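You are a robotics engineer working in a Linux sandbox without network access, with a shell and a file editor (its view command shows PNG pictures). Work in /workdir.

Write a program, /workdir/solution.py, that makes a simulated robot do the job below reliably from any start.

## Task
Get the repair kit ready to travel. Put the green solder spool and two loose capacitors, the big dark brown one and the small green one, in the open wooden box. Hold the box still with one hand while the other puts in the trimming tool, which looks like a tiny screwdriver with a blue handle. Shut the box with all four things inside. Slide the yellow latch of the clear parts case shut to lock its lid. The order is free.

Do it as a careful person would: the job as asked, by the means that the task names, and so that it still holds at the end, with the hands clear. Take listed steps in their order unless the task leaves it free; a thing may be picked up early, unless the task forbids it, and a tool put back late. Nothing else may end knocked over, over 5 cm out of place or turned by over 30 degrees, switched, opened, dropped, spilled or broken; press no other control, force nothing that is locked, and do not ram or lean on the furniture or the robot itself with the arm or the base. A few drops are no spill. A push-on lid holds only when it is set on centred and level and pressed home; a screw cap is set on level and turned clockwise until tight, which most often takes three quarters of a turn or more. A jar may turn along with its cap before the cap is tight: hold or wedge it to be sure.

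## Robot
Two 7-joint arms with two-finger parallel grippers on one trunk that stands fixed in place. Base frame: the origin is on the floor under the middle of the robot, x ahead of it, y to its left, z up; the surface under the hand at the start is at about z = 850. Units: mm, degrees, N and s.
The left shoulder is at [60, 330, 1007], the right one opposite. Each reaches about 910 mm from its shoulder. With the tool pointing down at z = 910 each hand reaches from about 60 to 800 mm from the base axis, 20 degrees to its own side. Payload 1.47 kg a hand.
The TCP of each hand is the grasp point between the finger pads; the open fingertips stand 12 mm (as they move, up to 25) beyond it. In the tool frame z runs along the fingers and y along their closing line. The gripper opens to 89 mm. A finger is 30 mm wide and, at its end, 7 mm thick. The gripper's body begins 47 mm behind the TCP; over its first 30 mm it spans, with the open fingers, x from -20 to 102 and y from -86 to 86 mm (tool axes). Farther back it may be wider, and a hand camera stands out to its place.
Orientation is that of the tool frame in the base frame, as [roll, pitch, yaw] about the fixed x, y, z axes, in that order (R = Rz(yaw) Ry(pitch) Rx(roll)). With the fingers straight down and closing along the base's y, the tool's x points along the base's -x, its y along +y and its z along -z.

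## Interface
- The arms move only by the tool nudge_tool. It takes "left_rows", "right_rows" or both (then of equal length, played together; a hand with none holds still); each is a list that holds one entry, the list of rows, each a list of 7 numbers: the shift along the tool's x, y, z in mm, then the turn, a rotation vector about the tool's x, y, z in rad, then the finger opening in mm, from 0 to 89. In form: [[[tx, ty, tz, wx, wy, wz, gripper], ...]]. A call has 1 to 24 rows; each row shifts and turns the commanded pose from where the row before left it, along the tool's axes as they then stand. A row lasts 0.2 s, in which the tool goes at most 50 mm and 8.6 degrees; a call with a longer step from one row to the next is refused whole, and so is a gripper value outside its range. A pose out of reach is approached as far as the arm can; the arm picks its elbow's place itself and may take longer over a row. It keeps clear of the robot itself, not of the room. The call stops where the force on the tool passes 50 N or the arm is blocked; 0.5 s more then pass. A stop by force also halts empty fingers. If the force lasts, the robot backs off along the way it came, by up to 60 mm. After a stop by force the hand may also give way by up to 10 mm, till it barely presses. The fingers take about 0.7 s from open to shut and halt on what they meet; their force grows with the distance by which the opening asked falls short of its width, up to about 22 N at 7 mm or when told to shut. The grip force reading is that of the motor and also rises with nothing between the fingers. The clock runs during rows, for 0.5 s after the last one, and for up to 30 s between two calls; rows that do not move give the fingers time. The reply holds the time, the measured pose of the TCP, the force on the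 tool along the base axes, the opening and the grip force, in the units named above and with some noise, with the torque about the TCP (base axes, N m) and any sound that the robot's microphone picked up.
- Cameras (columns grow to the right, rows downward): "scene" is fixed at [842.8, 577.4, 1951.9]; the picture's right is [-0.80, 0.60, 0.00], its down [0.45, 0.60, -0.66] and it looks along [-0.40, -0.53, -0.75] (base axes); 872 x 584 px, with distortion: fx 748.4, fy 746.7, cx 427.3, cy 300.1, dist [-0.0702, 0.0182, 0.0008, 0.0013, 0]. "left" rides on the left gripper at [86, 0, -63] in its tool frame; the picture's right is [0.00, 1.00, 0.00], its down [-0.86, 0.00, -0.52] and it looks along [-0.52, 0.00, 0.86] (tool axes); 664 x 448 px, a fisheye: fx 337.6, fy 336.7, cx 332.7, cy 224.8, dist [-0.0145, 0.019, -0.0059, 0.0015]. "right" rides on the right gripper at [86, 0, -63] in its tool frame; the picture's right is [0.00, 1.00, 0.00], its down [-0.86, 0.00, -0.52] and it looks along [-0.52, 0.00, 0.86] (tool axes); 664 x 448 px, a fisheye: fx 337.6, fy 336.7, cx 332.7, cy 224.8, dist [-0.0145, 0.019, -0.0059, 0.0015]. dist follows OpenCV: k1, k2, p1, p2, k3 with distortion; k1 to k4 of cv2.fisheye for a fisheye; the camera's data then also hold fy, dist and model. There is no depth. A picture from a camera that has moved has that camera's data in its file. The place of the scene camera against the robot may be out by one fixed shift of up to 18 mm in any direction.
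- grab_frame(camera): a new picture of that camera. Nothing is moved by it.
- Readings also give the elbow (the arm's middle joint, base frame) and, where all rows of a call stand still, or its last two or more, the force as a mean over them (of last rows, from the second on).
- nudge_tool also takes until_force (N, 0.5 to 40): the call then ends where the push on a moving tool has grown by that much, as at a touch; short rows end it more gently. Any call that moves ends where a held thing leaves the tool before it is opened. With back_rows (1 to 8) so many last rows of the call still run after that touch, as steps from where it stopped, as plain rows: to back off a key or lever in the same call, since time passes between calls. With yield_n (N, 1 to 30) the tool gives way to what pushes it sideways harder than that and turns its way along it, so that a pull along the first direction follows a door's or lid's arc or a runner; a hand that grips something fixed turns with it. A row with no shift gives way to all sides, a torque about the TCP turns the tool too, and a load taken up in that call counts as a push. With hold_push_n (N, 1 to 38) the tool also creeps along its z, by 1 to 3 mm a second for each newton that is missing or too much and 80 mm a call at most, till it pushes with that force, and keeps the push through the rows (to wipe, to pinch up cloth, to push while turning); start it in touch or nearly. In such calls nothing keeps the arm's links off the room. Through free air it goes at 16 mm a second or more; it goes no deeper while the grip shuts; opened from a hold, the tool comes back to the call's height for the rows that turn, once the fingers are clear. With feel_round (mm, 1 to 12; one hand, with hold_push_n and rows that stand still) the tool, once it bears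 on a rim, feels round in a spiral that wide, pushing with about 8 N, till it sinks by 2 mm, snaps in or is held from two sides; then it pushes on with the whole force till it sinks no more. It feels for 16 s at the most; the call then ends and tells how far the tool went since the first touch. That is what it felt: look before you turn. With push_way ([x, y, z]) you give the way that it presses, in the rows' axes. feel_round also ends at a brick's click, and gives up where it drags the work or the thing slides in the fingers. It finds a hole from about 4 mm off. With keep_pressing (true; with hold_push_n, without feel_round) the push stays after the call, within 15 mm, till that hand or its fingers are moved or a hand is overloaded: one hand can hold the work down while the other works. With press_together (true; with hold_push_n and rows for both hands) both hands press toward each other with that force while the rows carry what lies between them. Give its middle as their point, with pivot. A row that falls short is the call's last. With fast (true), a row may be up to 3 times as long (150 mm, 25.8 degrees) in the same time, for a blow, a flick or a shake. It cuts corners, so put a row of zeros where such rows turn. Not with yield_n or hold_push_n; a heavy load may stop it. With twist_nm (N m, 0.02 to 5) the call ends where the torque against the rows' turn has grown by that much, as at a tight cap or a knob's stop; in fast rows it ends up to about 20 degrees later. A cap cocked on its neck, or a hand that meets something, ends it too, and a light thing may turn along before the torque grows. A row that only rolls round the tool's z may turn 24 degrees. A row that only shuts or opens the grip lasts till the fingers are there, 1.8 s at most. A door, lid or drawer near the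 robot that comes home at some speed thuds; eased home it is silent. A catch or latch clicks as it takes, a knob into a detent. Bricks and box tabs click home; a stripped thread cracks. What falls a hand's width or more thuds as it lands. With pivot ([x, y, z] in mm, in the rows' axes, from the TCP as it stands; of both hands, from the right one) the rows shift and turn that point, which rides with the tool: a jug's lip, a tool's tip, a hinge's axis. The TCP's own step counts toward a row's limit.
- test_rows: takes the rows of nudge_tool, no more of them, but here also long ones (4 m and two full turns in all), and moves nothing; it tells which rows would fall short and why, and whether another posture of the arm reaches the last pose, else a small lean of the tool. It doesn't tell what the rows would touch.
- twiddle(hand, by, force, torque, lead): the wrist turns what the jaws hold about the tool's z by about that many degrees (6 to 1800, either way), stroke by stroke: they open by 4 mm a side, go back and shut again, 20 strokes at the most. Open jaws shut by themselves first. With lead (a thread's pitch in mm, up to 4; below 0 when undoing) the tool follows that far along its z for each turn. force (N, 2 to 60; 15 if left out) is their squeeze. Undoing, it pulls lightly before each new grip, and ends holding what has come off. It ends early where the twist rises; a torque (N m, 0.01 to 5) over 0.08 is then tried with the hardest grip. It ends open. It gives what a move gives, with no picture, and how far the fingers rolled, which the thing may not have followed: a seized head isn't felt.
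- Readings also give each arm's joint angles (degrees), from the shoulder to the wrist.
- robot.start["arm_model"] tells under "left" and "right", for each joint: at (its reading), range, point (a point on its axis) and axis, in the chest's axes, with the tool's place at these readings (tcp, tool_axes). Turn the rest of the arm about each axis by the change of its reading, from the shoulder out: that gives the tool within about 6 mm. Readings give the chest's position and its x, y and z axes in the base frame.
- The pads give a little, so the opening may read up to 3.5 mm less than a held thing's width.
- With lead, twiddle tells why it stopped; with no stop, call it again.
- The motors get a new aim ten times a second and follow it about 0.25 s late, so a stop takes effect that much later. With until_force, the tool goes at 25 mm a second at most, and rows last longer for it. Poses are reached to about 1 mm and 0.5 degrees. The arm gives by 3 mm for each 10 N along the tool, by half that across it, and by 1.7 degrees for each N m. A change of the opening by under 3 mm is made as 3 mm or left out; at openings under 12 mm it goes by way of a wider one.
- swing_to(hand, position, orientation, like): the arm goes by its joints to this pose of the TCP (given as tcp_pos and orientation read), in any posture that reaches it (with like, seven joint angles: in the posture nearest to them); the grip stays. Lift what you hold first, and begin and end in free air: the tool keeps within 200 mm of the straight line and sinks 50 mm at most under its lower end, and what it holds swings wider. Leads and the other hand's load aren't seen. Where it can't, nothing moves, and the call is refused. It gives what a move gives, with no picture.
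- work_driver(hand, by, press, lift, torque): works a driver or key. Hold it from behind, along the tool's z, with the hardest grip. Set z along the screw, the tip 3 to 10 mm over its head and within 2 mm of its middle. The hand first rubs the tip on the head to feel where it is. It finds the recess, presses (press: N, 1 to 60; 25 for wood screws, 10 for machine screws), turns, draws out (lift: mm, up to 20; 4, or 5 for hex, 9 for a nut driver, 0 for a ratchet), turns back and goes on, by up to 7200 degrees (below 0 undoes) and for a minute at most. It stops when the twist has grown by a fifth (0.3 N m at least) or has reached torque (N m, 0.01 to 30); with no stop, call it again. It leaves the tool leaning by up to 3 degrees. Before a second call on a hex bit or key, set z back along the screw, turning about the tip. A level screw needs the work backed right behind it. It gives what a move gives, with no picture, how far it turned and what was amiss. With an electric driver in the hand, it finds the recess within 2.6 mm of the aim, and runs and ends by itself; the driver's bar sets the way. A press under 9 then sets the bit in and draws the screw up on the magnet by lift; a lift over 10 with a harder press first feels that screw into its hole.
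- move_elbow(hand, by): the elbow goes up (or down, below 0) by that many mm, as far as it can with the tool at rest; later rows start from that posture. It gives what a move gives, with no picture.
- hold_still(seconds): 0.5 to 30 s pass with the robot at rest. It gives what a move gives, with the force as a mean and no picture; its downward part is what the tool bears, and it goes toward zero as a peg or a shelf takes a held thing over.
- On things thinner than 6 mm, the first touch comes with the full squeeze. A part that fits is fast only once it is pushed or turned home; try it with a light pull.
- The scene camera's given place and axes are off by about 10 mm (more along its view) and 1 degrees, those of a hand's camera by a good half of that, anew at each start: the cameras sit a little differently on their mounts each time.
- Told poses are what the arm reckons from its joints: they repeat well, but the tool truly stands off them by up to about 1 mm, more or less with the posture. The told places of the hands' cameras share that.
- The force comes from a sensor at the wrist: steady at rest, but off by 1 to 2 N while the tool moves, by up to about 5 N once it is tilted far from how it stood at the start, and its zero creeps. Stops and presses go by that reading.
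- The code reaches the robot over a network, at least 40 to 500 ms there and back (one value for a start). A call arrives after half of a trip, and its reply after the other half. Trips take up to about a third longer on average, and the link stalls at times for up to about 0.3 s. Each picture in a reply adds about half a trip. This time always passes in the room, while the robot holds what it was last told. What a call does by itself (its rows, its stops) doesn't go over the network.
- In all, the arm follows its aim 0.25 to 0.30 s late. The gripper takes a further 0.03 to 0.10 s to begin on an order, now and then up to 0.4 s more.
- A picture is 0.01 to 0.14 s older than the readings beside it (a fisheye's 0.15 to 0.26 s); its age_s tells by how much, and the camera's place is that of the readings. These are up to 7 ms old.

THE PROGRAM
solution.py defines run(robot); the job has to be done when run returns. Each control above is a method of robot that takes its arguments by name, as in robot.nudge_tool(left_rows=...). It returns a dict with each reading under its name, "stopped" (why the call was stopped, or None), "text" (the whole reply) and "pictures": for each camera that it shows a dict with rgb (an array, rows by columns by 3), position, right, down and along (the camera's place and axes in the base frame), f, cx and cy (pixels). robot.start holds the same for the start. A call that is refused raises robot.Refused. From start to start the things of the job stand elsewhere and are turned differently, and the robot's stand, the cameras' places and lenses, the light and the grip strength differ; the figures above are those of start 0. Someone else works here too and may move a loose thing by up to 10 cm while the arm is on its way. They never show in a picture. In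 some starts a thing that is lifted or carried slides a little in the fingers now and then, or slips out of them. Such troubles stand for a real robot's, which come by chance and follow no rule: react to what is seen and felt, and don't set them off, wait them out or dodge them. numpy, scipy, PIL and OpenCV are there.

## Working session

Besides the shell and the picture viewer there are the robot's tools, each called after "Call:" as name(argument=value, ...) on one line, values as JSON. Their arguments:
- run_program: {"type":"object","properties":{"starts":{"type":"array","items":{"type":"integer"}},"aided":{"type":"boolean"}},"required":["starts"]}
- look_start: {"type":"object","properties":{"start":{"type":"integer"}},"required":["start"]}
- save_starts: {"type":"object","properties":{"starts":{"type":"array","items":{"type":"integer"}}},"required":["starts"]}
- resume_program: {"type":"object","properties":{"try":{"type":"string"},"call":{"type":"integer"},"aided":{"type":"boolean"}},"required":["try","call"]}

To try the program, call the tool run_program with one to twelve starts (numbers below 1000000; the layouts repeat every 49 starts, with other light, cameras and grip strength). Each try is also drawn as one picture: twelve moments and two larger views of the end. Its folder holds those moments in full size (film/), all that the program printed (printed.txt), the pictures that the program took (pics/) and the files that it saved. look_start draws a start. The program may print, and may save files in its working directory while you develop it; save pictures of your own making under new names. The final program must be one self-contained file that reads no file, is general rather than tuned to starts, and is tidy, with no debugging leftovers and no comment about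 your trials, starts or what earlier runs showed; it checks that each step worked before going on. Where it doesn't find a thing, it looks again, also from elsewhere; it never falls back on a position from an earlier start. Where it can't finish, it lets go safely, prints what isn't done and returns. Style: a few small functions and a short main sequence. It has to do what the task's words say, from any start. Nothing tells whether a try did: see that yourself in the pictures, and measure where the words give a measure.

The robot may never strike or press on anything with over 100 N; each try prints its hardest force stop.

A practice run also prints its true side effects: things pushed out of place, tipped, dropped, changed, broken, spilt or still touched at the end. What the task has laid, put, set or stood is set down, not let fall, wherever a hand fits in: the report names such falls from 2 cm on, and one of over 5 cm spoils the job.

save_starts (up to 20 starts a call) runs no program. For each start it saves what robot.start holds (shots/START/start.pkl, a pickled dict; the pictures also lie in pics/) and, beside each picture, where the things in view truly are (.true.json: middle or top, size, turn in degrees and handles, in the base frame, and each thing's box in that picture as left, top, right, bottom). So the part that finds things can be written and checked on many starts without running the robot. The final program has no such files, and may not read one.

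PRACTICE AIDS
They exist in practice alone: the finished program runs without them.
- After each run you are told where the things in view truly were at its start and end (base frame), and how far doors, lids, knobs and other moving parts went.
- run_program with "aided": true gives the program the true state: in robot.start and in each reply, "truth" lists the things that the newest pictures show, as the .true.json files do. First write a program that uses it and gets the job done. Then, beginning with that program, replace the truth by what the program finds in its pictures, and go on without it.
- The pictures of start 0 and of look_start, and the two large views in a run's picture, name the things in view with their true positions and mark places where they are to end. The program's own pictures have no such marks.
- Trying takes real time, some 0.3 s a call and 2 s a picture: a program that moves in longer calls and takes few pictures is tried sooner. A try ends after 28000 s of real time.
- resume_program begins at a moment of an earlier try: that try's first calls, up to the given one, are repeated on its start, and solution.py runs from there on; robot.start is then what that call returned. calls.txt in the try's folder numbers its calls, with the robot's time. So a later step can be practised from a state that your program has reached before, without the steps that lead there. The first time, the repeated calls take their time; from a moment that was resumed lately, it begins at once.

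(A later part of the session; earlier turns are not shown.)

```bash
cd /workdir; cat dev/p3.py
```

```text
# ---------------------------------------------------------------- the bench

Thing = collections.namedtuple("Thing", "width height symmetry slot blocks")
THINGS = {
    "tool": Thing(13, 9, 360, (12, -36, 0, 87),
                  np.array([block((-23, 23), (-6.5, 6.5), (0, 9)), block((23, 59), (-2, 2), (2.5, 6.5))])),
    "small capacitor": Thing(12, 12, 180, (17.5, 37.5, 8, 0),
                             np.array([block((-10, 10), (-6, 6), (0, 12)), block((-18, 18), (-3, 3), (5, 7))])),
    "spool": Thing(44, 22, 15, (-13.5, 19, 9, 0),
                   turn(z=np.arange(4) * 45) @ block((-22, 22), (-9.1, 9.1), (0, 22))),
    "big capacitor": Thing(18, 18, 180, (-10.5, -34.5, 12, 0),
                           np.array([block((-16, 16), (-9, 9), (0, 18)), block((-24.5, 24.5), (-4, 4), (8, 13))]))}
CASE = block((-10, 190), (-150, 150), (0, 60))[None]
CELL = 8
CELLS = grid(np.arange(120, 760, CELL), np.arange(-560, 640, CELL), (TABLE + 8,)).reshape(80, -1, 3)
LOOKOUTS = ((340, 220, 20), (430, 230, 5), (360, 20, 20))
MORE_LOOKOUTS = ((270, 100, 25), (480, 90, 20), (330, 340, 20), (480, 330, 25), (340, -120, 20))


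class Bench:
    """The robot and what is known of the things on the table."""

    def __init__(self, robot):
        self.robot, self.readings = robot, robot.start
        self.arms = [Arm(self, "left"), Arm(self, "right")]
        self.box, self.box_home, self.front, self.lid, self.latch, self.edge = None, None, None, LID_OPEN, None, 0
        self.loose, self.packed, self.dropped, self.views, self.troubled = {}, {}, {}, [], True
        self.rng, self.margin, self.goes = np.random.default_rng(0), 2.5, collections.Counter()
        self.clutter = np.zeros(CELLS.shape[:2], bool)

    def obstacles(self, without=None, with_box=True):
        """All that a hand must not hit, as blocks. The table lies a little low, for fingertips to come close."""
        parts = [[block((self.edge, 1500), (-1500, 1500), (TABLE - 50, TABLE - 5)),
                  block((-70, 30), (-50, 50), (TABLE - 200, 2000))],
                 [shift(*arm.points[0]) @ block((-65, 65), (-65, 65), (-300, 70)) for arm in self.arms]]
        parts += [pose @ THINGS[name].blocks for name, pose in self.loose.items() if name != without]
        if with_box and self.box is not None:
            parts.append(self.box @ box_blocks(self.lid))
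            parts += [self.box @ pose @ THINGS[name].blocks for name, pose in self.packed.items()]
        if self.latch is not None:
            parts.append(self.latch @ CASE)
        for row, cells in zip(self.clutter, CELLS):
            for first, last in cells[np.flatnonzero(np.diff(np.r_[0, row, 0])).reshape(-1, 2) - (0, 1)]:
                top = TABLE + (110 if last[1] > 480 else 30)
                parts.append([block(first[0] + (-4, 4), (first[1] - 4, last[1] + 4), (TABLE, top))])
        return np.concatenate(parts)

    def spot(self, view, besides):
        """The loose things that a picture shows besides these known ones, as name -> (pose, doubt)."""
        known = [self.box @ box_blocks(self.lid), NOTHING if self.latch is None else self.latch @ CASE]
        known += [self.loose[name] @ THINGS[name].blocks for name in besides]
        view.hidden |= covered(view, corners(np.concatenate(known)), 4)
        view.hidden |= view.field(lambda pixels: view.ground(pixels, 0)[:, 0]) < self.edge + 4
        return {name: (toward_tip(self.views, pose) if name == "tool" else pose,
                       doubt + np.linalg.norm((view.pose - pose)[:2, 3]) / 4000)
                for name, (pose, doubt) in find_things(view).items() if name not in besides}

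    def map_clutter(self, view):
        """Mark the cells of the table on which the picture shows something other than the loose things."""
        mask = standing_out(view)
        for name, pose in self.loose.items():
            mask &= ~covered(view, corners(pose @ THINGS[name].blocks), 2200 / distance(view.pose, pose))
        mask = cv2.morphologyEx(mask.astype(np.uint8), cv2.MORPH_CLOSE, np.ones((7, 7)))
        mask = cv2.morphologyEx(mask, cv2.MORPH_OPEN, np.ones((7, 7)))
        taken = sample(np.where(view.hidden, np.nan, mask), view.pixels(CELLS))
        clear_sight = np.isfinite(taken) & (unit(view.pose[:3, 3] - CELLS)[..., 2] > 0.6)
        self.clutter[clear_sight] = taken[clear_sight] > 0.5

    def admit(self, name, pose, doubt):
        """Believe a thing's first sighting, unless it is a rim of the spool or a poor one of a thing that is packed."""
        on_spool = "spool" in self.loose and np.linalg.norm((pose - self.loose["spool"])[:2, 3]) < 24
        if name in self.loose or on_spool or (name in self.packed and doubt > 0.12):
            return
        if name in self.packed:
            self.dropped[name] = self.box @ self.packed.pop(name)
        self.loose[name] = pose

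    def take_in(self):
        """Find the box, the latch, the loose things and the clutter anew in the pictures."""
        views = copy.deepcopy(self.views)
        self.edge, self.loose = table_edge(views), {}
        self.box, self.lid = find_box(views, (LID_OPEN,) if self.front is None else (0, LID_OPEN))
        latches = [(distance(view.pose, pose), pose) for view in views if (pose := find_latch(view)) is not None]
        self.latch = min(latches, key=lambda pair: pair[0], default=(0, self.latch))[1]
        if self.box is None:
            return
        if not self.lid and self.box[:3, 0] @ self.front < 0:
            self.box = self.box @ turn(z=180)
        self.front = self.box[:3, 0]
        for _ in range(2):
            sightings = [sighting for view in views for sighting in self.spot(view, self.loose).items()]
            for name, (pose, doubt) in sorted(sightings, key=lambda seen: (seen[0] != "spool", seen[1][1])):
                self.admit(name, pose, doubt)
        self.clutter[:] = False
        for view in views:
            self.map_clutter(view)

    def follow_box(self, view):
        """Correct the box's pose from a close picture."""
        view.hidden |= covered(view, corners([self.box @ block((-39, 39), (-64, 64), (RIM - 1, RIM))]), 0)
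        pose, _ = find_box([view], [self.lid], self.box)
        if pose is None or distance(pose, self.box) > 10 or abs(wrap(heading_of(pose) - heading_of(self.box))) > 6:
            raise Trouble("the box is not where it was")
        print('  box moved by', (np.linalg.inv(self.box) @ pose)[:2, 3].round(1), round(wrap(heading_of(pose) - heading_of(self.box)), 1), find_box.n) #D
        self.box = pose

    def missing(self):
        return [name for name in THINGS if name not in self.loose and name not in self.packed] + [
            name for name in ("box", "latch") if getattr(self, name) is None]


def lookout(arm, x, y, lean):
    arm.other.park()
    arm.travel(shift(x, arm.side * y, TABLE + 280) @ downward(arm.side * 20, lean), 89)


def look_around(arm):
    """Pictures of the table from a few places, which also serve to calibrate the camera on the fingers."""
    shots = []
    for place in LOOKOUTS + MORE_LOOKOUTS:
        lookout(arm, *place)
        shots.append(arm.picture())
        if len(shots) >= len(LOOKOUTS):
            correction = calibrate([View(shot[0]) for shot in shots], *shots[-1][1:])
            if correction is not None:
                arm.correction = correction
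                return [arm.view(*shot) for shot in shots]
    raise Trouble(f"the {arm.name} camera does not see its fingers")


def survey(bench, thorough=False):
    """Look the table over with both hands, and from further places while something is missing."""
    bench.views = [view for arm in bench.arms for view in look_around(arm)]
    bench.take_in()
    for arm, place in itertools.product(bench.arms[::-1], MORE_LOOKOUTS):
        if thorough or bench.missing():
            lookout(arm, *place)
            bench.views.append(arm.look())
            bench.take_in()
    print('  survey', bench.edge, getattr(find_box, 'n', 0), {k[:3]: (*p[:2, 3].round().tolist(), round(heading_of(p))) for k, p in {**bench.loose, 'box': bench.box, 'latch': bench.latch}.items() if p is not None}, bench.missing()) #D


# ---------------------------------------------------------------- planning

def ranked(costs, room, least, worth=2):
    """Indices of the candidates with at least that much room, the cheap and roomy ones first."""
    for batch in np.array_split(np.argsort(costs), len(costs) // 250 + 1):
        if len(batch):
            gap = room(batch)
            order = np.argsort(costs[batch] - worth * gap)
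            yield from batch[order][gap[order] > least]


def over_grasp(grasp):
    return grasp @ shift(z=-55)


def grasp_room(bench, arm, name, grasps):
    ways = np.stack([grasps, grasps @ shift(z=-25), over_grasp(grasps), shift(z=50) @ over_grasp(grasps)], 1)
    return arm.room(ways, THINGS[name].width + 14, bench.obstacles(without=name))


def grasps_of(bench, arm, name, lean):
    """Ways to pick a thing up with at most that lean, as (pose of the thing, pose of the hand)."""
    thing, opening = THINGS[name], THINGS[name].width + 14
    styles = grid(np.arange(0, 360, min(thing.symmetry, 180)), np.arange(-30, 31, 10),
                  (0,) if name == "spool" else (-16, -8, 0, 8, 16), (0, -11, 11))
    spin, pitch, roll, off_middle = styles[styles[:, 1] * styles[:, 3] == 0].T
    turned = downward(0, pitch, roll)
    sag = abs(turned[:, 2, :2]) @ (15, opening / 2 + 6)
    depth = (thing.height / 2 - 1.5 - sag) / abs(turned[:, 2, 2])
    toward_corner = np.clip(pitch / 2, -11, 11) * (thing.height < 20)
    depth += abs(turned[:, 2, 0] * toward_corner / turned[:, 2, 2])
    frames = bench.loose[name] @ turn(z=spin)
    middle = shift(off_middle - 8 * (name == "tool") * np.cos(np.radians(spin)), 0, thing.height / 2)
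    grasps = frames @ middle @ turned @ shift(toward_corner, 0, depth - fingertip(thing.width))
    if thing.symmetry == 360:
        frames[:] = bench.loose[name]
    costs = np.hypot(pitch, 1.5 * roll)
    usable = np.flatnonzero((costs <= lean) & (depth > thing.width / 2 * abs(turned[:, 2, 1])))
    frames, grasps, costs = frames[usable], grasps[usable], costs[usable]
    costs = costs + abs(arm.solve(grasps)[0][:, 6]) / 30 + 5 * abs(off_middle[usable])

    def room(batch):
        eyes = (over_grasp(grasps[batch]) @ (86, 0, -63, 1))[:, :3]
        sight = bar(eyes, (frames[batch] @ (0, 0, thing.height, 1))[:, :3], 14)
        in_view = gaps(sight[:, None], bench.box @ box_blocks(bench.lid), 1) > 0
        return np.where(in_view, grasp_room(bench, arm, name, grasps[batch]), -1)

    return ((frames[i], grasps[i]) for i in ranked(costs, room, 2.5))


def places_of(bench, arm, name, held, lean):
    """Poses of the hand, in the box's frame, that put a thing held like this into the box, near its slot."""
    thing, count, rng = THINGS[name], 3000, bench.rng
    mirror = rng.choice((-1, 1), count)
    if "tool" in bench.packed:
        mirror[:] = -np.sign(bench.packed["tool"][1, 3])
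    noise = rng.normal(size=(6, count)) * rng.random(count) ** 1.3
    x, y = thing.slot[0] + 12 * noise[0], mirror * (thing.slot[1] + 24 * noise[1])
    heading = mirror * (thing.slot[3] + 50 * noise[2]) + (thing.symmetry < 360) * rng.choice((0, 180), count)
    tilt = noise[3:5] * lean * rng.choice((0.5, 1.5), count)
    most = min(16 if lean < 30 else 24, RIM - FLOOR - thing.height - 3)
    rise = np.clip(thing.slot[2] + noise[5] * max(15, lean), 0, most)
    poses = shift(x, y, 0) @ turn(*tilt) @ turn(z=heading)
    poses[:, 2, 3] = FLOOR + rise - lowest(poses[:, None] @ thing.blocks)
    slant = np.hypot(*tilt)
    costs = 0.6 * slant + 0.3 * rise + np.hypot(12 * noise[0], 24 * noise[1]) + 5 * abs(noise[2])
    usable = (slant <= lean) & (poses[:, 2, 3] < FLOOR + max(18, most + 2)) & (abs(x) < 34) & (abs(y) < 58)
    places, costs, obstacles = poses[usable] @ np.linalg.inv(held), costs[usable], bench.obstacles(without=name)

    def room(batch):
        ways = bench.box @ shift(z=np.array([0, 18, 36, 85])) @ places[batch, None]
        return arm.room(ways, thing.width + 6, obstacles, held @ thing.blocks, far=bench.margin)

    return (places[i] for i in ranked(costs, room, 0.5, worth=5))


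def over_pinch(pinch):
    return shift(z=60) @ pinch


def pinches_of(bench, arm):
    """Poses of the hand, in the box's frame, that hold the box by a wall, with the arm's blocks there."""
    walls = [(shift(43.75, 0, RIM) @ turn(z=side * 90), (30, 42, 52)) for side in (-1, 1)]
    walls += [(shift(0, side * 68.75, RIM), (5, 16, 27)) for side in (-1, 1)]
    pinches = np.array([wall @ shift(along, 0, -16) @ downward(heading, lean)
                        @ shift(np.sign(lean) * (15 if heading == 0 else -15), 0, -fingertip(7))
                        for wall, spots in walls
                        for along, heading, lean in grid(spots, (0, 180), (0, 15, 28, 40, 50, 60, 70))])
    ways = bench.box @ shift(z=np.array([0, 25, 60, 110])) @ pinches[:, None]
    pinches = pinches[arm.room(ways, 20, bench.obstacles(without="tool"), parked=False) > 2.5]
    return pinches, arm.blocks(arm.solve(bench.box @ pinches)[0], 20) if len(pinches) else None


def pinch_beside(bench, arm, name, held, place, pinches, blocks):
    """The pinch that leaves the most room to the arm that puts a thing in, or None."""
    if not len(pinches):
        return None
    way = bench.box @ shift(z=np.array([0, 40, 85])) @ place
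    room = gaps(blocks, arm.blocks(arm.solve(way)[0], THINGS[name].width + 6).reshape(-1, 4, 4), 45)
    room[gaps(blocks, (way[:, None] @ held @ THINGS[name].blocks).reshape(-1, 4, 4), 8) < 5] = 0
    best = np.argmax(room - 10 * (1 + pinches[:, 2, 2]) + 2 * bench.rng.random(len(room)))
    return pinches[best] if room[best] > 30 else None


Plan = collections.namedtuple("Plan", "arm held place pinch")


def plan_place(bench, arm, name, held, lean):
    """Where a thing held like this goes in the box and, for the trimming tool, the other hand's hold; or None."""
    holds = pinches_of(bench, arm.other) if name == "tool" else None
    for place in itertools.islice(places_of(bench, arm, name, held, lean), 2 * lean):
        pinch = holds and pinch_beside(bench, arm, name, held, place, *holds)
        if holds is None or pinch is not None:
            return Plan(arm, held, place, pinch)
    return None


def plan_packing(bench, name, known):
    """Choose the hand, the grasp and the place for a thing, or None; known keeps the places worked out so far."""
    def stretch(arm):
        return max(np.linalg.norm(pose[:2, 3] - arm.points[0, :2]) for pose in (bench.box, bench.loose[name]))

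    choices = itertools.product((11, 22, 34), sorted(bench.arms, key=stretch))
    for lean, arm in sorted(choices, key=lambda choice: bench.goes[name, choice[1]] // 2):
        for frame, grasp in itertools.islice(grasps_of(bench, arm, name, lean), 30):
            held = np.linalg.inv(grasp) @ frame
            key = lean, arm, *held.round(2).flat
            if key not in known:
                known[key] = plan_place(bench, arm, name, held, lean)
            if known[key]:
                bench.loose[name] = frame
                return known[key]
    return None


def free_spots(bench, name):
    """Poses for a thing on the bare table, the roomy and handy ones first."""
    spots = bench.rng.uniform((bench.edge + 70, -250, 0), (480, 250, 360), (600, 3))
    spots = shift(spots[:, 0], spots[:, 1], TABLE) @ turn(z=spots[:, 2])
    around = gaps(spots[:, None] @ THINGS[name].blocks, bench.obstacles(without=name)[1:], 80)
    order = np.argsort(np.linalg.norm(spots[:, :2, 3] - (360, 0), axis=1) / 4 - around)
    return spots[order[around[order] > 30]]


def plan_relay(bench, name, known):
    """A grasp and a free spot on the table from where the thing can then be packed, or None."""
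    start, spots = bench.loose[name], free_spots(bench, name)
    options = [(arm, frame, np.linalg.inv(grasp) @ frame) for lean in (11, 34) for arm in bench.arms[::-1]
               for frame, grasp in itertools.islice(grasps_of(bench, arm, name, lean), 1)]
    for arm, frame, held in options:
        for spot in spots[grasp_room(bench, arm, name, spots @ np.linalg.inv(held)) > 3][:8]:
            bench.loose[name] = spot
            packable = plan_packing(bench, name, known)
            bench.loose[name] = frame if packable else start
            if packable:
                return Plan(arm, held, spot @ np.linalg.inv(held), None)
    return None


def plan_laying(bench, name):
    """For a spool that stands on its rims: a grasp, and a free spot to set it on so aslant that it settles flat."""
    aslant = free_spots(bench, name) @ shift(z=23) @ turn(y=45)
    for lean, spin, arm in itertools.product((0, -20, 15), (0, 180), bench.arms):
        frame, hand = bench.loose[name] @ turn(z=spin), shift(z=-7) @ downward(0, lean) @ shift(z=-fingertip(44))
        if grasp_room(bench, arm, name, (frame @ hand)[None])[0] > 2.5:
            for place in (aslant @ hand)[grasp_room(bench, arm, name, aslant @ hand) > 3]:
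                bench.loose[name] = frame
                return Plan(arm, np.linalg.inv(hand), place, None)
    raise Trouble(f"no hand can lay the {name} flat")


def way_of_box(start, goal):
    share = np.linspace(0, 1, 21)[1:]
    spin = wrap(heading_of(goal) - heading_of(start))
    return shift(*np.outer((goal - start)[:3, 3], share)) @ start @ turn(z=spin * share)


def slides_of(bench):
    """Free ways for the box; first the short ones that end clear of the loose things and handy for both arms."""
    reach, bearing, spin = grid((35, 70, 110), np.radians(np.arange(0, 360, 45)), (0, -25, 25, -55, 55)).T
    goals = shift(reach * np.cos(bearing), reach * np.sin(bearing)) @ bench.box @ turn(z=spin)
    blocks, obstacles = box_blocks(bench.lid), bench.obstacles(with_box=False)[1:]
    loose = np.concatenate([pose @ THINGS[name].blocks for name, pose in bench.loose.items()])
    awkward = np.linalg.norm(goals[:, :2, 3] - (380, 100), axis=1) / 3 + 40 * np.maximum(0, goals[:, 1, 0])
    costs = (reach + abs(spin)) / 5 + awkward - gaps(goals[:, None] @ blocks, loose, 80)
    for goal in goals[np.argsort(costs)]:
        way = way_of_box(bench.box, goal)
        room = gaps(way[:, None] @ blocks, obstacles, 9)
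        if room[-1] > 8 and room.min() > 1 and goal[0, 3] - abs(goal[0, :2]) @ (50, 75) > bench.edge:
            yield way


def packable_with(bench, name, box):
    """Whether, with the box in that pose, a hand could pick the thing up and a hand could put it in."""
    bench = copy.copy(bench)
    bench.box = box
    holds = [np.linalg.inv(grasp) @ frame for arm in bench.arms
             for frame, grasp in itertools.islice(grasps_of(bench, arm, name, 34), 2)]
    return any(plan_place(bench, arm, name, held, 22) for held in holds for arm in bench.arms)


def plan_slide(bench, ways):
    """The first of these ways of the box along which a hand can draw it; gives (arm, pinch, way)."""
    pinches = [(arm, pinch) for arm in bench.arms for pinch in pinches_of(bench, arm)[0]]
    pinches.sort(key=lambda pair: pair[1][2, 2])
    for way in ways:
        boxes = np.r_[[bench.box], way[1::2], [shift(z=60) @ way[-1]]]
        for arm, pinch in pinches:
            if arm.room((boxes @ pinch)[None], 20, bench.obstacles(with_box=False))[0] > 2.5:
                return arm, pinch, way
    raise Trouble("no way to make room by moving the box")
```

```bash
cd /workdir; cat dev/p4.py
```

```text
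# ---------------------------------------------------------------- steps

LID_ANGLES = np.r_[np.arange(LID_OPEN - 5, 20, -5), np.arange(20, -1, -4)]
LID_OPENINGS = np.interp(LID_ANGLES, (20, 100), (70, 28))


def line_up(bench, name, plan):
    """Hover over the thing and look; gives the grasp, or None if the thing calls for a new plan."""
    arm, hand, expected = plan.arm, np.linalg.inv(plan.held), bench.loose[name]
    arm.other.park()
    arm.travel(over_grasp(expected @ hand), THINGS[name].width + 14)
    bench.views.append(view := arm.look())
    seen = bench.spot(view, set(bench.loose) - {name})
    if name not in seen:
        raise Trouble(f"the {name} is not where it was")
    pose = seen[name][0]
    twist = wrap(heading_of(pose) - heading_of(expected), 360 if name == "tool" else 180)
    twist *= name != "spool" or standing(pose)
    bench.loose[name] = pose = shift(*pose[:3, 3]) @ turn(z=heading_of(expected) + twist)
    bench.map_clutter(view)
    print('  seen', name, pose[:3, 3].round(1), round(heading_of(pose)), 'off', round(distance(pose, expected), 1), round(twist), 'doubt', round(seen[name][1], 3), toward_tip.n if name == 'tool' else '') #D
    steady = distance(pose, expected) < 15 and abs(twist) < 20
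    return pose @ hand if steady and grasp_room(bench, arm, name, (pose @ hand)[None])[0] > 1 else None


def pick_up(bench, name, plan, grasp):
    arm, thing = plan.arm, THINGS[name]
    arm.move(grasp @ shift(z=-38))
    if arm.touch(grasp) > 3.5:
        raise Trouble(f"a finger met something beside the {name}")
    if bench.readings["stopped"]:
        arm.follow(shift(z=1) @ arm.aim)
    if not -5 < arm.grip(0) - thing.width < 3:
        arm.grip(thing.width + 14)
        raise Trouble(f"the fingers missed the {name}")
    del bench.loose[name]
    arm.load = np.r_[plan.held @ thing.blocks, shift(z=12) @ plan.held @ thing.blocks]
    arm.holds, arm.source = name, arm.aim
    arm.move([shift(z=8) @ arm.aim, shift(z=8) @ over_grasp(arm.aim)], step=15)


def let_go(arm, spare):
    arm.follow(shift(z=0.7) @ arm.aim)
    arm.grip(min(89, arm.read("width") + spare))
    arm.load = NOTHING


def set_on_table(arm, pose):
    """Put what the hand holds down on the table, with the hand in that pose."""
    arm.travel(shift(z=8) @ over_grasp(pose))
    arm.move(shift(z=8) @ pose @ shift(z=-30))
    if arm.touch(shift(z=8) @ pose) < 3:
        arm.touch(shift(z=-3) @ pose)
    let_go(arm, 14)
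    arm.move(over_grasp(arm.aim))


def stand_aside(bench, arm):
    """Make way, with the load low over the table, for the other hand to come to the box."""
    y = bench.box[1, 3] + arm.side * 280
    if arm.side * (arm.aim[1, 3] - y) < 0:
        x, heading = grid((340, 400), np.arange(0, 360, 30)).T
        spots = shift(x, y, TABLE + 100) @ downward(heading)
        spots = spots[arm.room(spots[:, None], 20, bench.obstacles(), arm.load, far=20) > 15]
        if len(spots):
            arm.travel(spots[np.argmin(abs(arm.solve(spots)[0][:, 6] - arm.read("joint angles")[6]))])


def hold_box(bench, arm, pinch):
    arm.travel(over_pinch(bench.box @ pinch), 20)
    bench.follow_box(arm.look())
    arm.move(over_pinch(bench.box @ pinch))
    if arm.touch(bench.box @ pinch) > 3 or not 2.5 < arm.grip(0) < 9:
        raise Trouble("the fingers did not get hold of the box's wall")


def release_box(arm):
    arm.grip(20)
    arm.move(over_pinch(arm.aim), step=15)


def slide_box(bench, ways):
    """Draw the box over the table by its wall, along one of these ways."""
    arm, pinch, way = plan_slide(bench, ways)
    print('  slide', arm.name, (np.linalg.inv(bench.box) @ way[-1])[:2, 3].round(), round(wrap(heading_of(way[-1]) - heading_of(bench.box))), pinch[:3, 2:].round(1).T.tolist()) #D
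    arm.other.park()
    hold_box(bench, arm, pinch)
    if bench.box_home is None:
        bench.box_home = bench.box
    arm.move(way @ pinch)
    bench.box = way[-1]
    release_box(arm)
    bench.follow_box(arm.look())


def put_in(bench, name, plan):
    arm, thing, planned = plan.arm, THINGS[name], (plan.place @ plan.held)[2, 3]
    over_rim = shift(z=RIM + 7 - lowest(plan.place @ arm.load))
    arm.travel(over_rim @ bench.box @ plan.place)
    bench.follow_box(arm.look())
    place = bench.box @ plan.place
    arm.move(over_rim @ place)
    arm.touch(shift(z=FLOOR - 3 - planned) @ place)
    pose = np.linalg.inv(bench.box) @ arm.tool @ plan.held
    print('  down', name, pose[:3, 3].round(1), round(heading_of(pose))) #D
    if arm.read("width") < thing.width - 5 or pose[2, 3] > max(FLOOR + 19, FLOOR + thing.height, planned + 3):
        bench.margin += 2
        raise Trouble(f"the {name} did not go down into the box")
    let_go(arm, 7)
    bench.packed[name] = laid_flat(pose, FLOOR)
    arm.move(shift(z=85) @ place, step=15)


def account_for(bench, name):
    """A thing that is nowhere on the table is in the box if it slipped from the fingers right above it."""
    spot = (np.linalg.inv(bench.box) @ bench.dropped.pop(name))[:2, 3]
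    if (abs(spot) < (55, 80)).all():
        bench.packed[name] = shift(*np.clip(spot, (-20, -45), (20, 45)), FLOOR) @ turn(z=THINGS[name].slot[3])


def pack(bench, name):
    """Put one thing into the box; the other hand holds the box still for the trimming tool."""
    if bench.box is not None and not bench.lid:
        reopen_lid(bench)
    if bench.box is None or not bench.lid:
        raise Trouble("no open box is in sight")
    if name in bench.dropped and name not in bench.loose and name not in bench.packed:
        account_for(bench, name)
    known = {}
    for _ in range(6):
        if name in bench.packed:
            return
        if name not in bench.loose:
            raise Trouble(f"the {name} is not in sight")
        on_rims = standing(bench.loose[name])
        direct = not on_rims and plan_packing(bench, name, known)
        if not (plan := plan_laying(bench, name) if on_rims else direct or plan_relay(bench, name, known)):
            ways = itertools.islice(slides_of(bench), 20)
            slide_box(bench, (way for way in ways if packable_with(bench, name, way[-1])))
            known.clear()
            continue
        bench.goes[name, plan.arm] += 1
        print('  plan', name, plan.arm.name, bool(direct), (plan.held[2, :3] * 57).round(), (plan.place @ plan.held)[:3, 3].round(), None if plan.pinch is None else plan.pinch[:3, 2:].round(1).T.tolist()) #D
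        if (grasp := line_up(bench, name, plan)) is None:
            continue
        pick_up(bench, name, plan, grasp)
        if not direct:
            set_on_table(plan.arm, plan.place)
            bench.loose[name] = laid_flat(plan.place @ plan.held, TABLE)
        elif plan.pinch is None:
            put_in(bench, name, plan)
        else:
            stand_aside(bench, plan.arm)
            hold_box(bench, plan.arm.other, plan.pinch)
            put_in(bench, name, plan)
            plan.arm.park()
            release_box(plan.arm.other)
    if name not in bench.packed:
        raise Trouble(f"the {name} does not keep still")


def lid_way(tilt, lean, flip):
    """The hand's way, in the box's frame, for fingers astride the lid's brass tab that ease the lid shut."""
    tips = (lid_pose(LID_ANGLES) @ (104, -29.5, 2.5, 1))[:, :3]
    turned = turn(y=np.interp(LID_ANGLES, (25, 100), (tilt, -8))) @ downward(flip * 90, 0, lean)
    way = shift(*tips.T) @ turned @ shift(0, flip * LID_OPENINGS / 2, 15 - fingertip(LID_OPENINGS))
    clear = shift(x=12) @ way[-1]
    return np.r_[[way[0] @ shift(z=-70)], way, [clear, clear @ shift(z=-20), shift(x=10, z=70) @ clear]]


def best_way(bench, ways, opening, obstacles):
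    """The first of these ways of the hand that an arm can follow freely; gives (arm, index)."""
    arms = sorted(bench.arms, key=lambda arm: abs(np.linalg.norm(ways[0, -1, :2, 3] - arm.points[0, :2]) - 420))
    for (index, way), arm in itertools.product(enumerate(ways), arms):
        if arm.room(way[None], opening, obstacles)[0] > 2:
            arm.other.park()
            return arm, index
    raise Trouble("neither hand can get there")


def plan_lid(bench):
    ways = np.array([lid_way(*style) for style in grid((30, 20, 8), (0, 12, -12, 25, -25, 38, -38), (1, -1))])
    body = bench.box @ block((-47, 35), (-72, 72), (0, 36))
    arm, index = best_way(bench, bench.box @ ways, LID_OPENINGS[-1], np.r_[bench.obstacles(with_box=False), [body]])
    return arm, ways[index]


def reopen_lid(bench):
    """Lift a lid that has fallen shut too early."""
    arm, way = plan_lid(bench)
    arm.travel(bench.box @ way[-1], LID_OPENINGS[-1])
    bench.follow_box(arm.look())
    way = bench.box @ way[::-1]
    arm.move(way[1])
    if arm.touch(way[2]) > 3:
        raise Trouble("a finger met something in front of the box")
    arm.move(way[3:-1], LID_OPENINGS[::-1], step=3)
    bench.lid = LID_OPEN
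    arm.move(way[-1], step=15)
    survey(bench)


def shut_lid(bench):
    arm, way = plan_lid(bench)
    arm.travel(bench.box @ way[0], LID_OPENINGS[0])
    bench.follow_box(arm.look())
    way = bench.box @ way
    arm.move(way[0])
    if arm.touch(way[1]) > 3:
        raise Trouble("a finger met the lid's edge")
    bench.lid = 0.0
    arm.move(way[2:-6], LID_OPENINGS[1:-3], step=6)
    arm.move(way[-6:-2], step=0.4)
    arm.move(way[-2:], step=15)


def lid_gap(bench):
    """Touch the top of the lid near its front; gives how far it stands above its shut height."""
    heights = RIM + 6.4 + fingertip(20) + np.array([40, 8])
    ways = bench.box @ shift(25, 0, heights) @ downward(np.arange(4) * 90)[:, None]
    arm, index = best_way(bench, ways, 20, bench.obstacles())
    arm.travel(ways[index, 0], 20)
    gap = arm.touch(shift(z=-12) @ ways[index, 1]) - 4
    arm.move(ways[index, 0])
    return gap


def case_shift(before, after, latch):
    """How far the parts case has moved along the latch's way between two pictures from one place."""
    points = apply(latch, grid(np.arange(-14, 90), np.arange(-120, 121), (35,))).reshape(104, -1, 3)
    a, b = (sample(np.where(view.hidden | (view.grey > 1), np.nan, view.grey), view.pixels(points))
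            for view in (before, after))
    a[:45, 75:166] = np.nan
    return min(range(-4, 20), key=lambda dx: np.nanmean(abs(a[4:-20] - b[4 + dx:dx - 20])))


def lock_case(bench):
    """Press on the yellow latch, which also holds the light case down, and slide it shut."""
    if bench.latch is None:
        raise Trouble("the latch is not in sight")
    ways = shift(z=60 + fingertip(20) + np.array([45, 6])) @ downward(np.array([180, 0]))[:, None]
    arm, index = best_way(bench, bench.latch @ ways, 20, bench.obstacles())
    hover, ready = bench.latch @ ways[index, 0], ways[index, 1]
    arm.travel(hover, 20)
    first = arm.look()
    start = latch = find_latch(first)
    slid = 0
    for _ in range(3):
        if latch is None:
            raise Trouble("the latch is not where it was")
        arm.move(shift(z=8) @ latch @ ready)
        if not 1 < arm.touch(shift(z=-11) @ latch @ ready) < 9:
            raise Trouble("the fingers did not land on the latch")
        arm.follow(shift(*latch[:3, 0] * (15 - slid)) @ arm.aim, step=1, hold_push_n=15)
        arm.follow(shift(z=25) @ arm.tool, step=15)
        arm.move(hover, step=15)
        view = arm.look()
        if (latch := find_latch(view)) is not None:
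            dragged = case_shift(first, view, start)
            slid = (np.linalg.inv(start) @ latch)[0, 3] - dragged
            print('  latch', (np.linalg.inv(start) @ latch)[:2, 3].round(1), 'slid', round(slid, 1)) #D
            if slid > 11 or dragged > 8:
                return
    raise Trouble("the latch does not slide")


def close_box(bench):
    for name in THINGS:
        if name not in bench.packed:
            pack(bench, name)
    if bench.box is None:
        raise Trouble("the box is not in sight")
    if bench.lid:
        if bench.box_home is not None:
            slide_box(bench, [way_of_box(bench.box, bench.box_home)])
            bench.box_home = None
        shut_lid(bench)
    gap = lid_gap(bench)
    print('  lid gap', round(gap, 1)) #D
    if not -2.5 < gap < 4.5:
        raise Trouble("the lid does not lie flat on the box")


def free_hands(bench):
    """Back off with both hands, put back what one still holds, and park them."""
    for arm in bench.arms:
        if len(arm.load) and arm.grip(0) < 2:
            bench.dropped[arm.holds], arm.load = arm.tool, NOTHING
        if not len(arm.load) and arm.opening == 0:
            arm.grip(20)
        if arm.aim[2, 3] < TABLE + 150:
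            arm.follow(shift(z=50) @ arm.aim if len(arm.load) else arm.aim @ shift(z=-50), step=15)
        if "other arm" in bench.readings["text"]:
            arm.follow(shift(*45 * unit(arm.aim[:2, 3] - arm.other.points[0, :2])) @ arm.aim, step=48)
    first, second = sorted(bench.arms, key=lambda arm: len(arm.load))
    with contextlib.suppress(Trouble):
        first.park()
    if len(second.load):
        set_on_table(second, second.source)
    second.park()
    first.park()


def attempt(bench, step, *arguments):
    """Try a step a few times, looking the table over anew after each trouble; gives whether it worked."""
    for count in range(4):
        try:
            if bench.troubled:
                free_hands(bench)
                survey(bench, thorough=count == 2)
                bench.troubled = False
            step(bench, *arguments)
            return True
        except (Trouble, ValueError, bench.robot.Refused) as trouble:
            print(f"{step.__name__}: {trouble}")
            bench.troubled = True
    return False


def run(robot):
    bench = Bench(robot)
    for name in 2 * list(THINGS):
        if name not in bench.packed and not attempt(bench, pack, name) and bench.box is None:
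            break
    undone = [f"the {name} is not in the box" for name in THINGS if name not in bench.packed]
    if undone or not attempt(bench, close_box):
        undone.append("the box is not shut")
    if not attempt(bench, lock_case):
        undone.append("the parts case is not locked")
    bench.troubled = False
    attempt(bench, free_hands)
    print("Not done: " + "; ".join(undone) if undone else "The repair kit is ready to travel.")
```

```bash
cd /workdir; cat dev/p2.py; cat dev/mk.sh dev/mkfinal.sh; ls runs | tail -15
```

```text
# ---------------------------------------------------------------- arms

def downward(heading, lean_x=0.0, lean_y=0.0):
    """Fingers down, the camera looking toward heading; then leaned so that the wrist goes toward +x, +y."""
    return turn(x=-np.asarray(lean_y), y=lean_x) @ turn(z=heading) @ turn(y=180)


def hand_blocks(opening):
    gap, tip = opening / 2, fingertip(opening)
    finger = [((-15.7, 15.7), (gap, gap + 7.2), (tip - 41, tip)),
              ((-8.5, 8.5), (gap + 5, gap + 14), (tip - 45, tip - 11)),
              ((-14, 14), (gap + 4, gap + 25), (tip - 56, tip - 38)),
              ((-15, 15), (0, gap + 45), (tip - 90, tip - 52))]
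    rest = [((-26, 26), (-55, 55), (-78, -45)), ((-40, 40), (-55, 55), (-165, -78)),
            ((-58, -31), (-16, 16), (-122, -80)), ((37, 80), (-12, 12), (-132, -83)),
            ((68, 114), (-22, 22), (-107, -56)), ((-44, 44), (-44, 44), (-300, -165))]
    return np.array([turn(z=a) @ block(*spans) for spans in finger for a in (0, 180)] + [block(*s) for s in rest])


def bar(start, end, radius):
    """Blocks that reach from the start points to the end points."""
    along = unit(end - start)
    across = unit(np.cross(along, (0.01, 0.02, 1)))
    out = shift(*((start + end) / 2).T)
    out[..., :3, :3] = np.stack([(end - start) / 2, radius * across, radius * np.cross(along, across)], -1)
    return out


class Arm:
    """One arm: its kinematics, its moves and its camera."""

    def __init__(self, bench, name):
        self.bench, self.name = bench, name
        model, chest = bench.readings["arm_model"][name], np.array(bench.readings["chest position"])
        self.zero = np.array(model["at"])
        self.low, self.high = np.array(model["range"]).T
        self.points, self.axes = model["point"] + chest, unit(np.array(model["axis"]))
        self.home = pose_of(model["tcp"] + chest, np.array(model["tool_axes"]).T)
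        self.side = np.sign(self.points[0, 1])
        self.aim, self.opening = self.tool, 89.0
        self.correction = np.eye(4)
        self.load, self.holds, self.source = NOTHING, None, None

    def read(self, what):
        return np.array(self.bench.readings[f"{self.name}_{what}"], float)

    @property
    def tool(self):
        return pose_of(self.read("tcp_pos"), Rotation.from_euler("xyz", self.read("orientation"), True).as_matrix())

    @property
    def other(self):
        return next(arm for arm in self.bench.arms if arm is not self)

    def forward(self, joints):
        """For rows of joint angles: the tool's poses, and the points and axes of the joints."""
        moved, points, axes = np.tile(np.eye(4), (len(joints), 1, 1)), [], []
        for point, axis, angle in zip(self.points, self.axes, (joints - self.zero).T):
            points.append(moved[:, :3, :3] @ point + moved[:, :3, 3])
            axes.append(moved[:, :3, :3] @ axis)
            moved = moved @ shift(*point) @ turn(*np.outer(axis, angle)) @ shift(*-point)
        return moved @ self.home, np.stack(points, 1), np.stack(axes, 1)

    def solve(self, goals, spare=6):
        """Elbow-up joint angles for these tool poses, and whether each is reached with degrees to spare."""
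        wrist = (goals @ (0, 0, -247, 1))[:, :3] - self.points[0]
        bearing = np.degrees(np.arctan2(wrist[:, 1], wrist[:, 0]))
        joints = np.tile([0.0, 0, 0, 105, 0, 75, 0], (len(goals), 1))
        joints[:, 0], joints[:, 6] = -self.side * bearing, self.side * (heading_of(goals) - bearing)
        for _ in range(12):
            tools, points, axes = self.forward(joints)
            error = np.c_[(goals - tools)[:, :3, 3] / 300,
                          Rotation.from_matrix(goals[:, :3, :3] @ tools[:, :3, :3].swapaxes(1, 2)).as_rotvec()]
            slope = np.concatenate([np.cross(axes, tools[:, None, :3, 3] - points) / 300, axes], 2)
            slope[:, 2] = 0
            step = (slope @ np.linalg.solve(slope.swapaxes(1, 2) @ slope + 1e-3 * np.eye(6), error[..., None]))[..., 0]
            joints = joints + np.degrees(step / np.maximum(1, abs(step).max(1, keepdims=True) / 0.5))
        joints = wrap(joints)
        inside = ((joints > self.low + spare) & (joints < self.high - spare)).all(1) & (joints[:, 3] > 28 + 2 * spare)
        return joints, inside & (abs(error).max(1) < 0.003)

    def blocks(self, joints=None, opening=None):
        """The hand, the links and the shoulder's housing as blocks, for rows of joint angles or as they stand."""
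        joints = self.read("joint angles")[None] if joints is None else joints
        tools, points, _ = self.forward(joints)
        ends = [points[:, 0], points[:, 3], points[:, 5], (tools @ (0, 0, -247, 1))[:, :3]]
        links = [bar(a - 45 * unit(b - a), b + 45 * unit(b - a), 52) for a, b in zip(ends, ends[1:])]
        shoulder = shift(*self.points[0]) @ turn(z=-self.side * (joints[:, 0] + 90))
        housing = shoulder @ block((0, 105), (-35, 35), (-60, 90))
        hand = tools[:, None] @ hand_blocks(self.opening if opening is None else opening)
        return np.concatenate([hand, np.stack([*links, housing], 1)], 1)

    def room(self, ways, opening, obstacles, load=NOTHING, far=8, spare=6, parked=True):
        """For each row of tool poses, the least gap between hand and obstacles; -99 if it is out of reach."""
        out, parts = np.full(len(ways), float(far)), np.r_[hand_blocks(opening), load]
        shoulder = [block((-90, 90), (-90, 90), (-300, 340)), block((0, 142 if parked else 90), (-60, 60), (-300, 120))]
        obstacles = np.r_[obstacles, shift(*self.other.points[0]) @ shoulder]
        for poses in ways.swapaxes(0, 1):
            if (live := out > 0).any():
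                out[live] = np.minimum(out[live], gaps(poses[live, None] @ parts, obstacles, far))
        if (live := out > 0).any():
            joints, reached = self.solve(ways[live].reshape(-1, 4, 4), spare)
            smooth = np.ptp(joints[:, 6].reshape(live.sum(), -1), axis=1) < 180
            out[live] = np.where(reached.reshape(live.sum(), -1).all(1) & smooth, out[live], -99)
        return out

    def call(self, control, **arguments):
        """Use a control of the robot; gives the reason if it was stopped."""
        self.bench.readings = reply = getattr(self.bench.robot, control)(**arguments)
        return reply["stopped"]

    def settle(self, stopped):
        slack = np.linalg.inv(self.aim) @ self.tool
        if stopped or np.linalg.norm(slack[:3, 3]) > 3 or np.trace(slack) < 3.9993:
            self.aim = self.tool
        return stopped

    def follow(self, way, opening=None, step=40, **options):
        """Go through these poses in straight lines; gives the reason if the move was stopped."""
        rows, passed, way = [], [], np.reshape(way, (-1, 4, 4))
        for goal, width in zip(way, np.broadcast_to(self.opening if opening is None else opening, len(way))):
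            change = np.linalg.inv(self.aim) @ goal
            spin = Rotation.from_matrix(change[:3, :3]).as_rotvec()
            count = int(max(np.linalg.norm(change[:3, 3]) / step, np.degrees(np.linalg.norm(spin)) / 8)) + 1
            for i in range(count):
                travel = Rotation.from_rotvec(-spin * i / count).apply(change[:3, 3] / count)
                rows.append([*travel.tolist(), *(spin / count).tolist(), float(width)])
            passed.extend(np.linspace(self.aim, goal, count + 1)[1:])
            self.aim, self.opening = goal, float(width)
        for first in range(0, len(rows), 24):
            stopped = self.call("nudge_tool", **{self.name + "_rows": [rows[first:first + 24]]}, **options)
            if stopped or distance(self.tool, passed[first:first + 24][-1]) > 15:
                break
        return self.settle(stopped)

    def move(self, way, opening=None, step=40):
        """Follow a way that ought to be free."""
        goal, stopped = np.reshape(way, (-1, 4, 4))[-1], self.follow(way, opening, step)
        if not stopped and 3 < distance(self.tool, goal) < 25:
            stopped = self.follow(goal, step=step)
        if stopped or distance(self.tool, goal) > 6:
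            raise Trouble(f"the {self.name} hand did not get there ({stopped})")

    def touch(self, goal):
        """Go gently toward the goal and stop at a touch; gives how far it falls short."""
        self.follow(goal, step=5, until_force=4)
        return distance(self.tool, goal)

    def grip(self, opening):
        self.opening = float(opening)
        self.settle(self.call("nudge_tool", **{self.name + "_rows": [[[0, 0, 0, 0, 0, 0, self.opening]]]}))
        return float(self.read("width"))

    def swing(self, goal):
        """Go by the joints, high above the table, into the elbow-up posture; does nothing where that can't be."""
        angles = Rotation.from_matrix(goal[:3, :3]).as_euler("xyz", degrees=True)
        try:
            stopped = self.call("swing_to", hand=self.name, position=goal[:3, 3].tolist(),
                                orientation=angles.tolist(), like=self.solve(goal[None])[0][0].tolist())
        except self.bench.robot.Refused:
            return
        self.aim = goal
        if self.settle(stopped):
            raise Trouble(f"the {self.name} arm was stopped")

    def route(self, goal):
        """A free way to the goal; with a load it rather goes round an obstacle than over it."""
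        ends = self.solve(np.array([self.aim, goal]))[0]
        count = int(max(distance(self.aim, goal) / 24, np.ptp(ends, axis=0).max() / 6)) + 2
        line, share = self.forward(np.linspace(*ends, count))[0], np.linspace(0, 1, count)
        line[:, :3, 3] = np.linspace(self.aim[:3, 3], goal[:3, 3], count)
        line[[0, -1]] = self.aim, goal
        aside = unit(np.cross((goal - self.aim)[:3, 3] + (0, 1, 0), (0, 0, 1)))
        obstacles, width = self.bench.obstacles(), float(self.read("width"))
        shapes = grid(range(900, 1150, 40), (0, 70, -70, 140, -140, 210, -210), (0, 0.2, 0.45))
        shapes = shapes[shapes[:, 0] > min(line[:, 2, 3].min() - 40, 1139)]
        shapes = shapes[np.argsort(abs(shapes) @ (4 if len(self.load) else 1, 0.5, -60))]
        for least, (level, bulge, ramp) in itertools.product((18, 6), shapes):
            bend = np.clip((0.5 - abs(share - 0.5)) / ramp, 0, 1) if ramp else 1
            bent = shift(*bend * bulge * aside[:2, None], bend * np.maximum(0, level - line[:, 2, 3])) @ line
            way = np.concatenate([between(*leg, 26) for leg in zip([self.aim, *bent], [*bent, goal])])
            need = np.minimum(least, np.minimum(distance(way, self.aim), distance(way, goal)) / 4)
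            room = self.room(way[:, None], width, obstacles, far=20, spare=0, parked=False)
            if (room > need).all() and self.clear(way, need):
                print('  route', least, level, bulge, ramp) if len(self.load) else 0 #D
                return way
        raise Trouble(f"no free way for the {self.name} hand")

    def clear(self, way, need):
        """Whether this arm keeps off the other one on that way, and its load off everything."""
        other = self.other.blocks()[0]
        if len(self.load):
            if (gaps(way[:, None] @ self.load, np.r_[self.bench.obstacles(), other], 6) < np.minimum(need, 5)).any():
                return False
        return (gaps(self.blocks(self.solve(way)[0]), other, 30) > 1.5 * need).all()

    def top(self, pose):
        """The pose, lifted high above the table and brought within the arm's reach."""
        inward = unit((self.points[0] - pose[:3, 3])[:2])
        tops = shift(*np.outer(inward, (0, 60, -60, 120, 180)), max(0, HIGH - pose[2, 3])) @ pose
        return tops[np.argmax(self.solve(tops)[1])]

    def travel(self, goal, opening=None):
        """Go to the goal: an empty hand swings over high up, a loaded one stays low."""
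        opening = self.opening if opening is None else opening
        tops = np.array([self.top(self.aim), self.top(goal)])
        tops = tops[1:] if self.aim[2, 3] > HIGH - 30 else tops
        if not len(self.load) and self.solve(tops)[1].all() and self.clear(tops, 4):
            if len(tops) > 1:
                self.move(self.route(tops[0]))
            self.swing(tops[-1])
        if opening < self.opening:
            self.grip(opening)
        if not np.allclose(self.aim, goal):
            self.move(self.route(goal))
        if opening > self.opening:
            self.grip(opening)
        sunk = self.forward(self.solve(goal[None])[0])[1][0, 3, 2] - self.read("elbow")[2]
        if sunk > 25:
            self.settle(self.call("move_elbow", hand=self.name, by=float(sunk)))

    def park(self):
        goal = shift(100, self.side * 740, HIGH) @ downward(self.side * -90)
        if distance(self.aim, goal) > 10:
            self.travel(goal)

    def view(self, picture, tool, opening):
        view = View(picture, self.correction)
        own = finger_solids(opening) + corners(np.r_[[block((-24, 24), (-53, 53), (-120, -47))], self.load])
        view.hidden |= covered(view, [apply(tool, solid) for solid in own], 3)
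        return view

    def picture(self):
        self.call("hold_still", seconds=0.5)
        self.aim = self.tool
        picture = self.bench.robot.grab_frame(camera=self.name)["pictures"][self.name]
        return picture, self.tool, float(self.read("width"))

    def look(self):
        view = self.view(*self.picture())
        view.hidden |= covered(view, corners(self.other.blocks()[0]), 3)
        return view
cd /workdir/dev; cat p1.py p1b.py p2.py p3.py p4.py > core.py; cat core.py tail.py > ../solution.py; python3 -c "import ast;ast.parse(open('/workdir/solution.py').read())"
cd /workdir/dev; cat p1.py p1b.py p2.py p3.py p4.py | grep -v '#D$' > final.py
python3 - <<'PY'
import ast,re,collections
s=open('/workdir/dev/final.py').read(); t=ast.parse(s)
print('lines',s.count('\n'),'long',[i+1 for i,l in enumerate(s.split('\n')) if len(l)>120])
names=collections.Counter(re.findall(r'[A-Za-z_]\w*',s))
defs=[n.name for n in ast.walk(t) if isinstance(n,(ast.FunctionDef,ast.ClassDef))]
defs+=[x.id for n in t.body if isinstance(n,ast.Assign) for tt in n.targets for x in ast.walk(tt) if isinstance(x,ast.Name)]
print('unused',[d for d in defs if names[d]<2])
for f in ast.walk(t):
    if isinstance(f,ast.FunctionDef):
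        st={x.id for x in ast.walk(f) if isinstance(x,ast.Name) and isinstance(x.ctx,ast.Store)}|{a.arg for a in f.args.args}
        ld={x.id for x in ast.walk(f) if isinstance(x,ast.Name) and isinstance(x.ctx,ast.Load)}
        u=st-ld-{'_','self'}
        if u: print(f.name,u)
print([l for l in s.split('\n') if '#' in l and not l.startswith('# ---')])
print([l.strip() for l in s.split('\n') if 'print(' in l])
PY
cp final.py ../solution.py
038_start129
038_start130
038_start131
038_start132
038_start133
039_start39
039_start40
039_start41
039_start42
039_start43
039_start44
039_start45
039_start46
039_start47
039_start48
```

```bash
cd /workdir; d=$(ls -d runs/039*47*); echo $d; ls $d; cat $d/printed.txt; sed -n 85,135p $d/calls.txt | cut -c1-170; cat /tmp/hook_drop.py; cat dev/tail.py
```

```text
runs/039_start47
calls.txt
film
film.png
pics
printed.txt
solution.py
pack: the right hand did not get there (stopped in row 9 (right hand): the held thing left the tool; the commanded pose is now the measured one)
pack: no way to make room by moving the box
pack: no way to make room by moving the box
pack: no way to make room by moving the box
pack: no way to make room by moving the box
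pack: no way to make room by moving the box
pack: no way to make room by moving the box
pack: no way to make room by moving the box
Not done: the spool is not in the box; the box is not shut
85 193.2 s hold_still
86 193.3 s grab_frame
87 194.5 s nudge_tool
88 197.9 s nudge_tool
89 198.8 s nudge_tool
90 200.5 s nudge_tool
91 202.6 s nudge_tool
92 204.8 s nudge_tool
93 207.0 s swing_to
94 209.3 s nudge_tool
95 210.6 s nudge_tool
96 211.8 s hold_still
97 211.9 s grab_frame
98 215.8 s nudge_tool
99 216.9 s swing_to
100 219.2 s nudge_tool
101 220.3 s hold_still
102 220.5 s grab_frame
103 222.2 s nudge_tool
104 224.5 s nudge_tool
105 226.3 s nudge_tool
106 228.0 s nudge_tool
107 231.4 s nudge_tool
108 232.3 s nudge_tool
109 233.6 s nudge_tool
110 235.5 s nudge_tool
111 238.7 s swing_to
112 242.6 s swing_to
113 243.9 s nudge_tool
114 245.0 s hold_still
115 245.1 s grab_frame
116 246.4 s swing_to
117 247.6 s hold_still
118 247.7 s grab_frame
119 250.0 s swing_to
120 251.2 s hold_still
121 251.3 s grab_frame
122 259.5 s swing_to
123 263.3 s swing_to
124 264.8 s nudge_tool
125 265.9 s hold_still
126 266.1 s grab_frame
127 267.4 s swing_to
128 268.5 s hold_still
129 268.7 s grab_frame
130 270.2 s swing_to
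131 271.3 s hold_still
132 271.4 s grab_frame
133 289.0 s swing_to
134 292.9 s swing_to
135 294.1 s hold_still

import sys
_mv, _done = Arm.move, set()
def _move(self, way, *a, **k):
    if len(self.load) and self.holds not in _done and sys._getframe(1).f_code.co_name == "travel":
        _done.add(self.holds); r = np.random.default_rng(int(self.aim[0, 3] * 100))
        n = max(1, int(len(way) * r.uniform(0.1, 1.05)))
        _mv(self, way[:n]); self.grip(self.read("width") + 8); self.call("hold_still", seconds=0.5); self.grip(0)
        print("  DROP", self.holds, self.aim[:3, 3].round(), (np.linalg.inv(self.bench.box) @ self.aim)[:2, 3].round())
        raise Trouble("slipped")
    return _mv(self, way, *a, **k)
Arm.move = _move


# ---- dev logger
import sys, pickle, time, traceback
class _Proxy:
    def __init__(s, r): s.r=r; s.start=r.start; s.Refused=r.Refused; s.log=[('start',{},r.start)]
    def __getattr__(s, n):
        def f(**k):
            try: rep=getattr(s.r,n)(**k)
            except s.r.Refused as e:
                print('  #',len(s.log),n,'REFUSED',e); raise
            s.log.append((n,k,rep))
            h=k.get('hand') or ('left' if 'left_rows' in k else 'right' if 'right_rows' in k else None)
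            extra=[l for l in rep['text'].split('\n') if l.startswith('heard')]
            who=[f.name for f in traceback.extract_stack()[:-1] if f.name not in('call','follow','run','_run','<module>','attempt','move','picture','<listcomp>') and f.name[0]!='_' and f.name!='main'][-2:]
            if h and h+'_tcp_pos' in rep:
                print('  #',len(s.log)-1,'%.0f'%rep['time_s'],'>'.join(who),h[0],rep[h+'_tcp_pos'],'F',rep[h+'_contact_force'],'w',rep[h+'_width'],'q',[round(a) for a in rep[h+'_joint angles']],rep['stopped'] or '',*extra)
            elif n!='hold_still': print('  #',len(s.log)-1,'>'.join(who),n,k.get('camera',''),*extra, rep['text'][:300] if n=='test_rows' and 'fall short' in rep['text'] else '')
            return rep
        return f
_run=run
def run(robot):
    real=sys.stdout; sys.stdout=open('out.txt','w',buffering=1); p=_Proxy(robot); t=time.process_time()
    import signal
    def late(*a): raise KeyboardInterrupt('cpu cap')
    try: signal.signal(signal.SIGVTALRM,late); signal.setitimer(signal.ITIMER_VIRTUAL,900)
    except Exception as e: print('no cap',e)
    try: _run(p)
    except BaseException: traceback.print_exc(file=sys.stdout)
    signal.setitimer(signal.ITIMER_VIRTUAL,0)
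    print('cpu %.0f'%(time.process_time()-t),'calls',len(p.log))
    pickle.dump(p.log,open('log.pkl','wb')); sys.stdout.close(); sys.stdout=real
    print(''.join([l for l in open('out.txt') if not l.startswith('  ')][-8:])[-700:])
```

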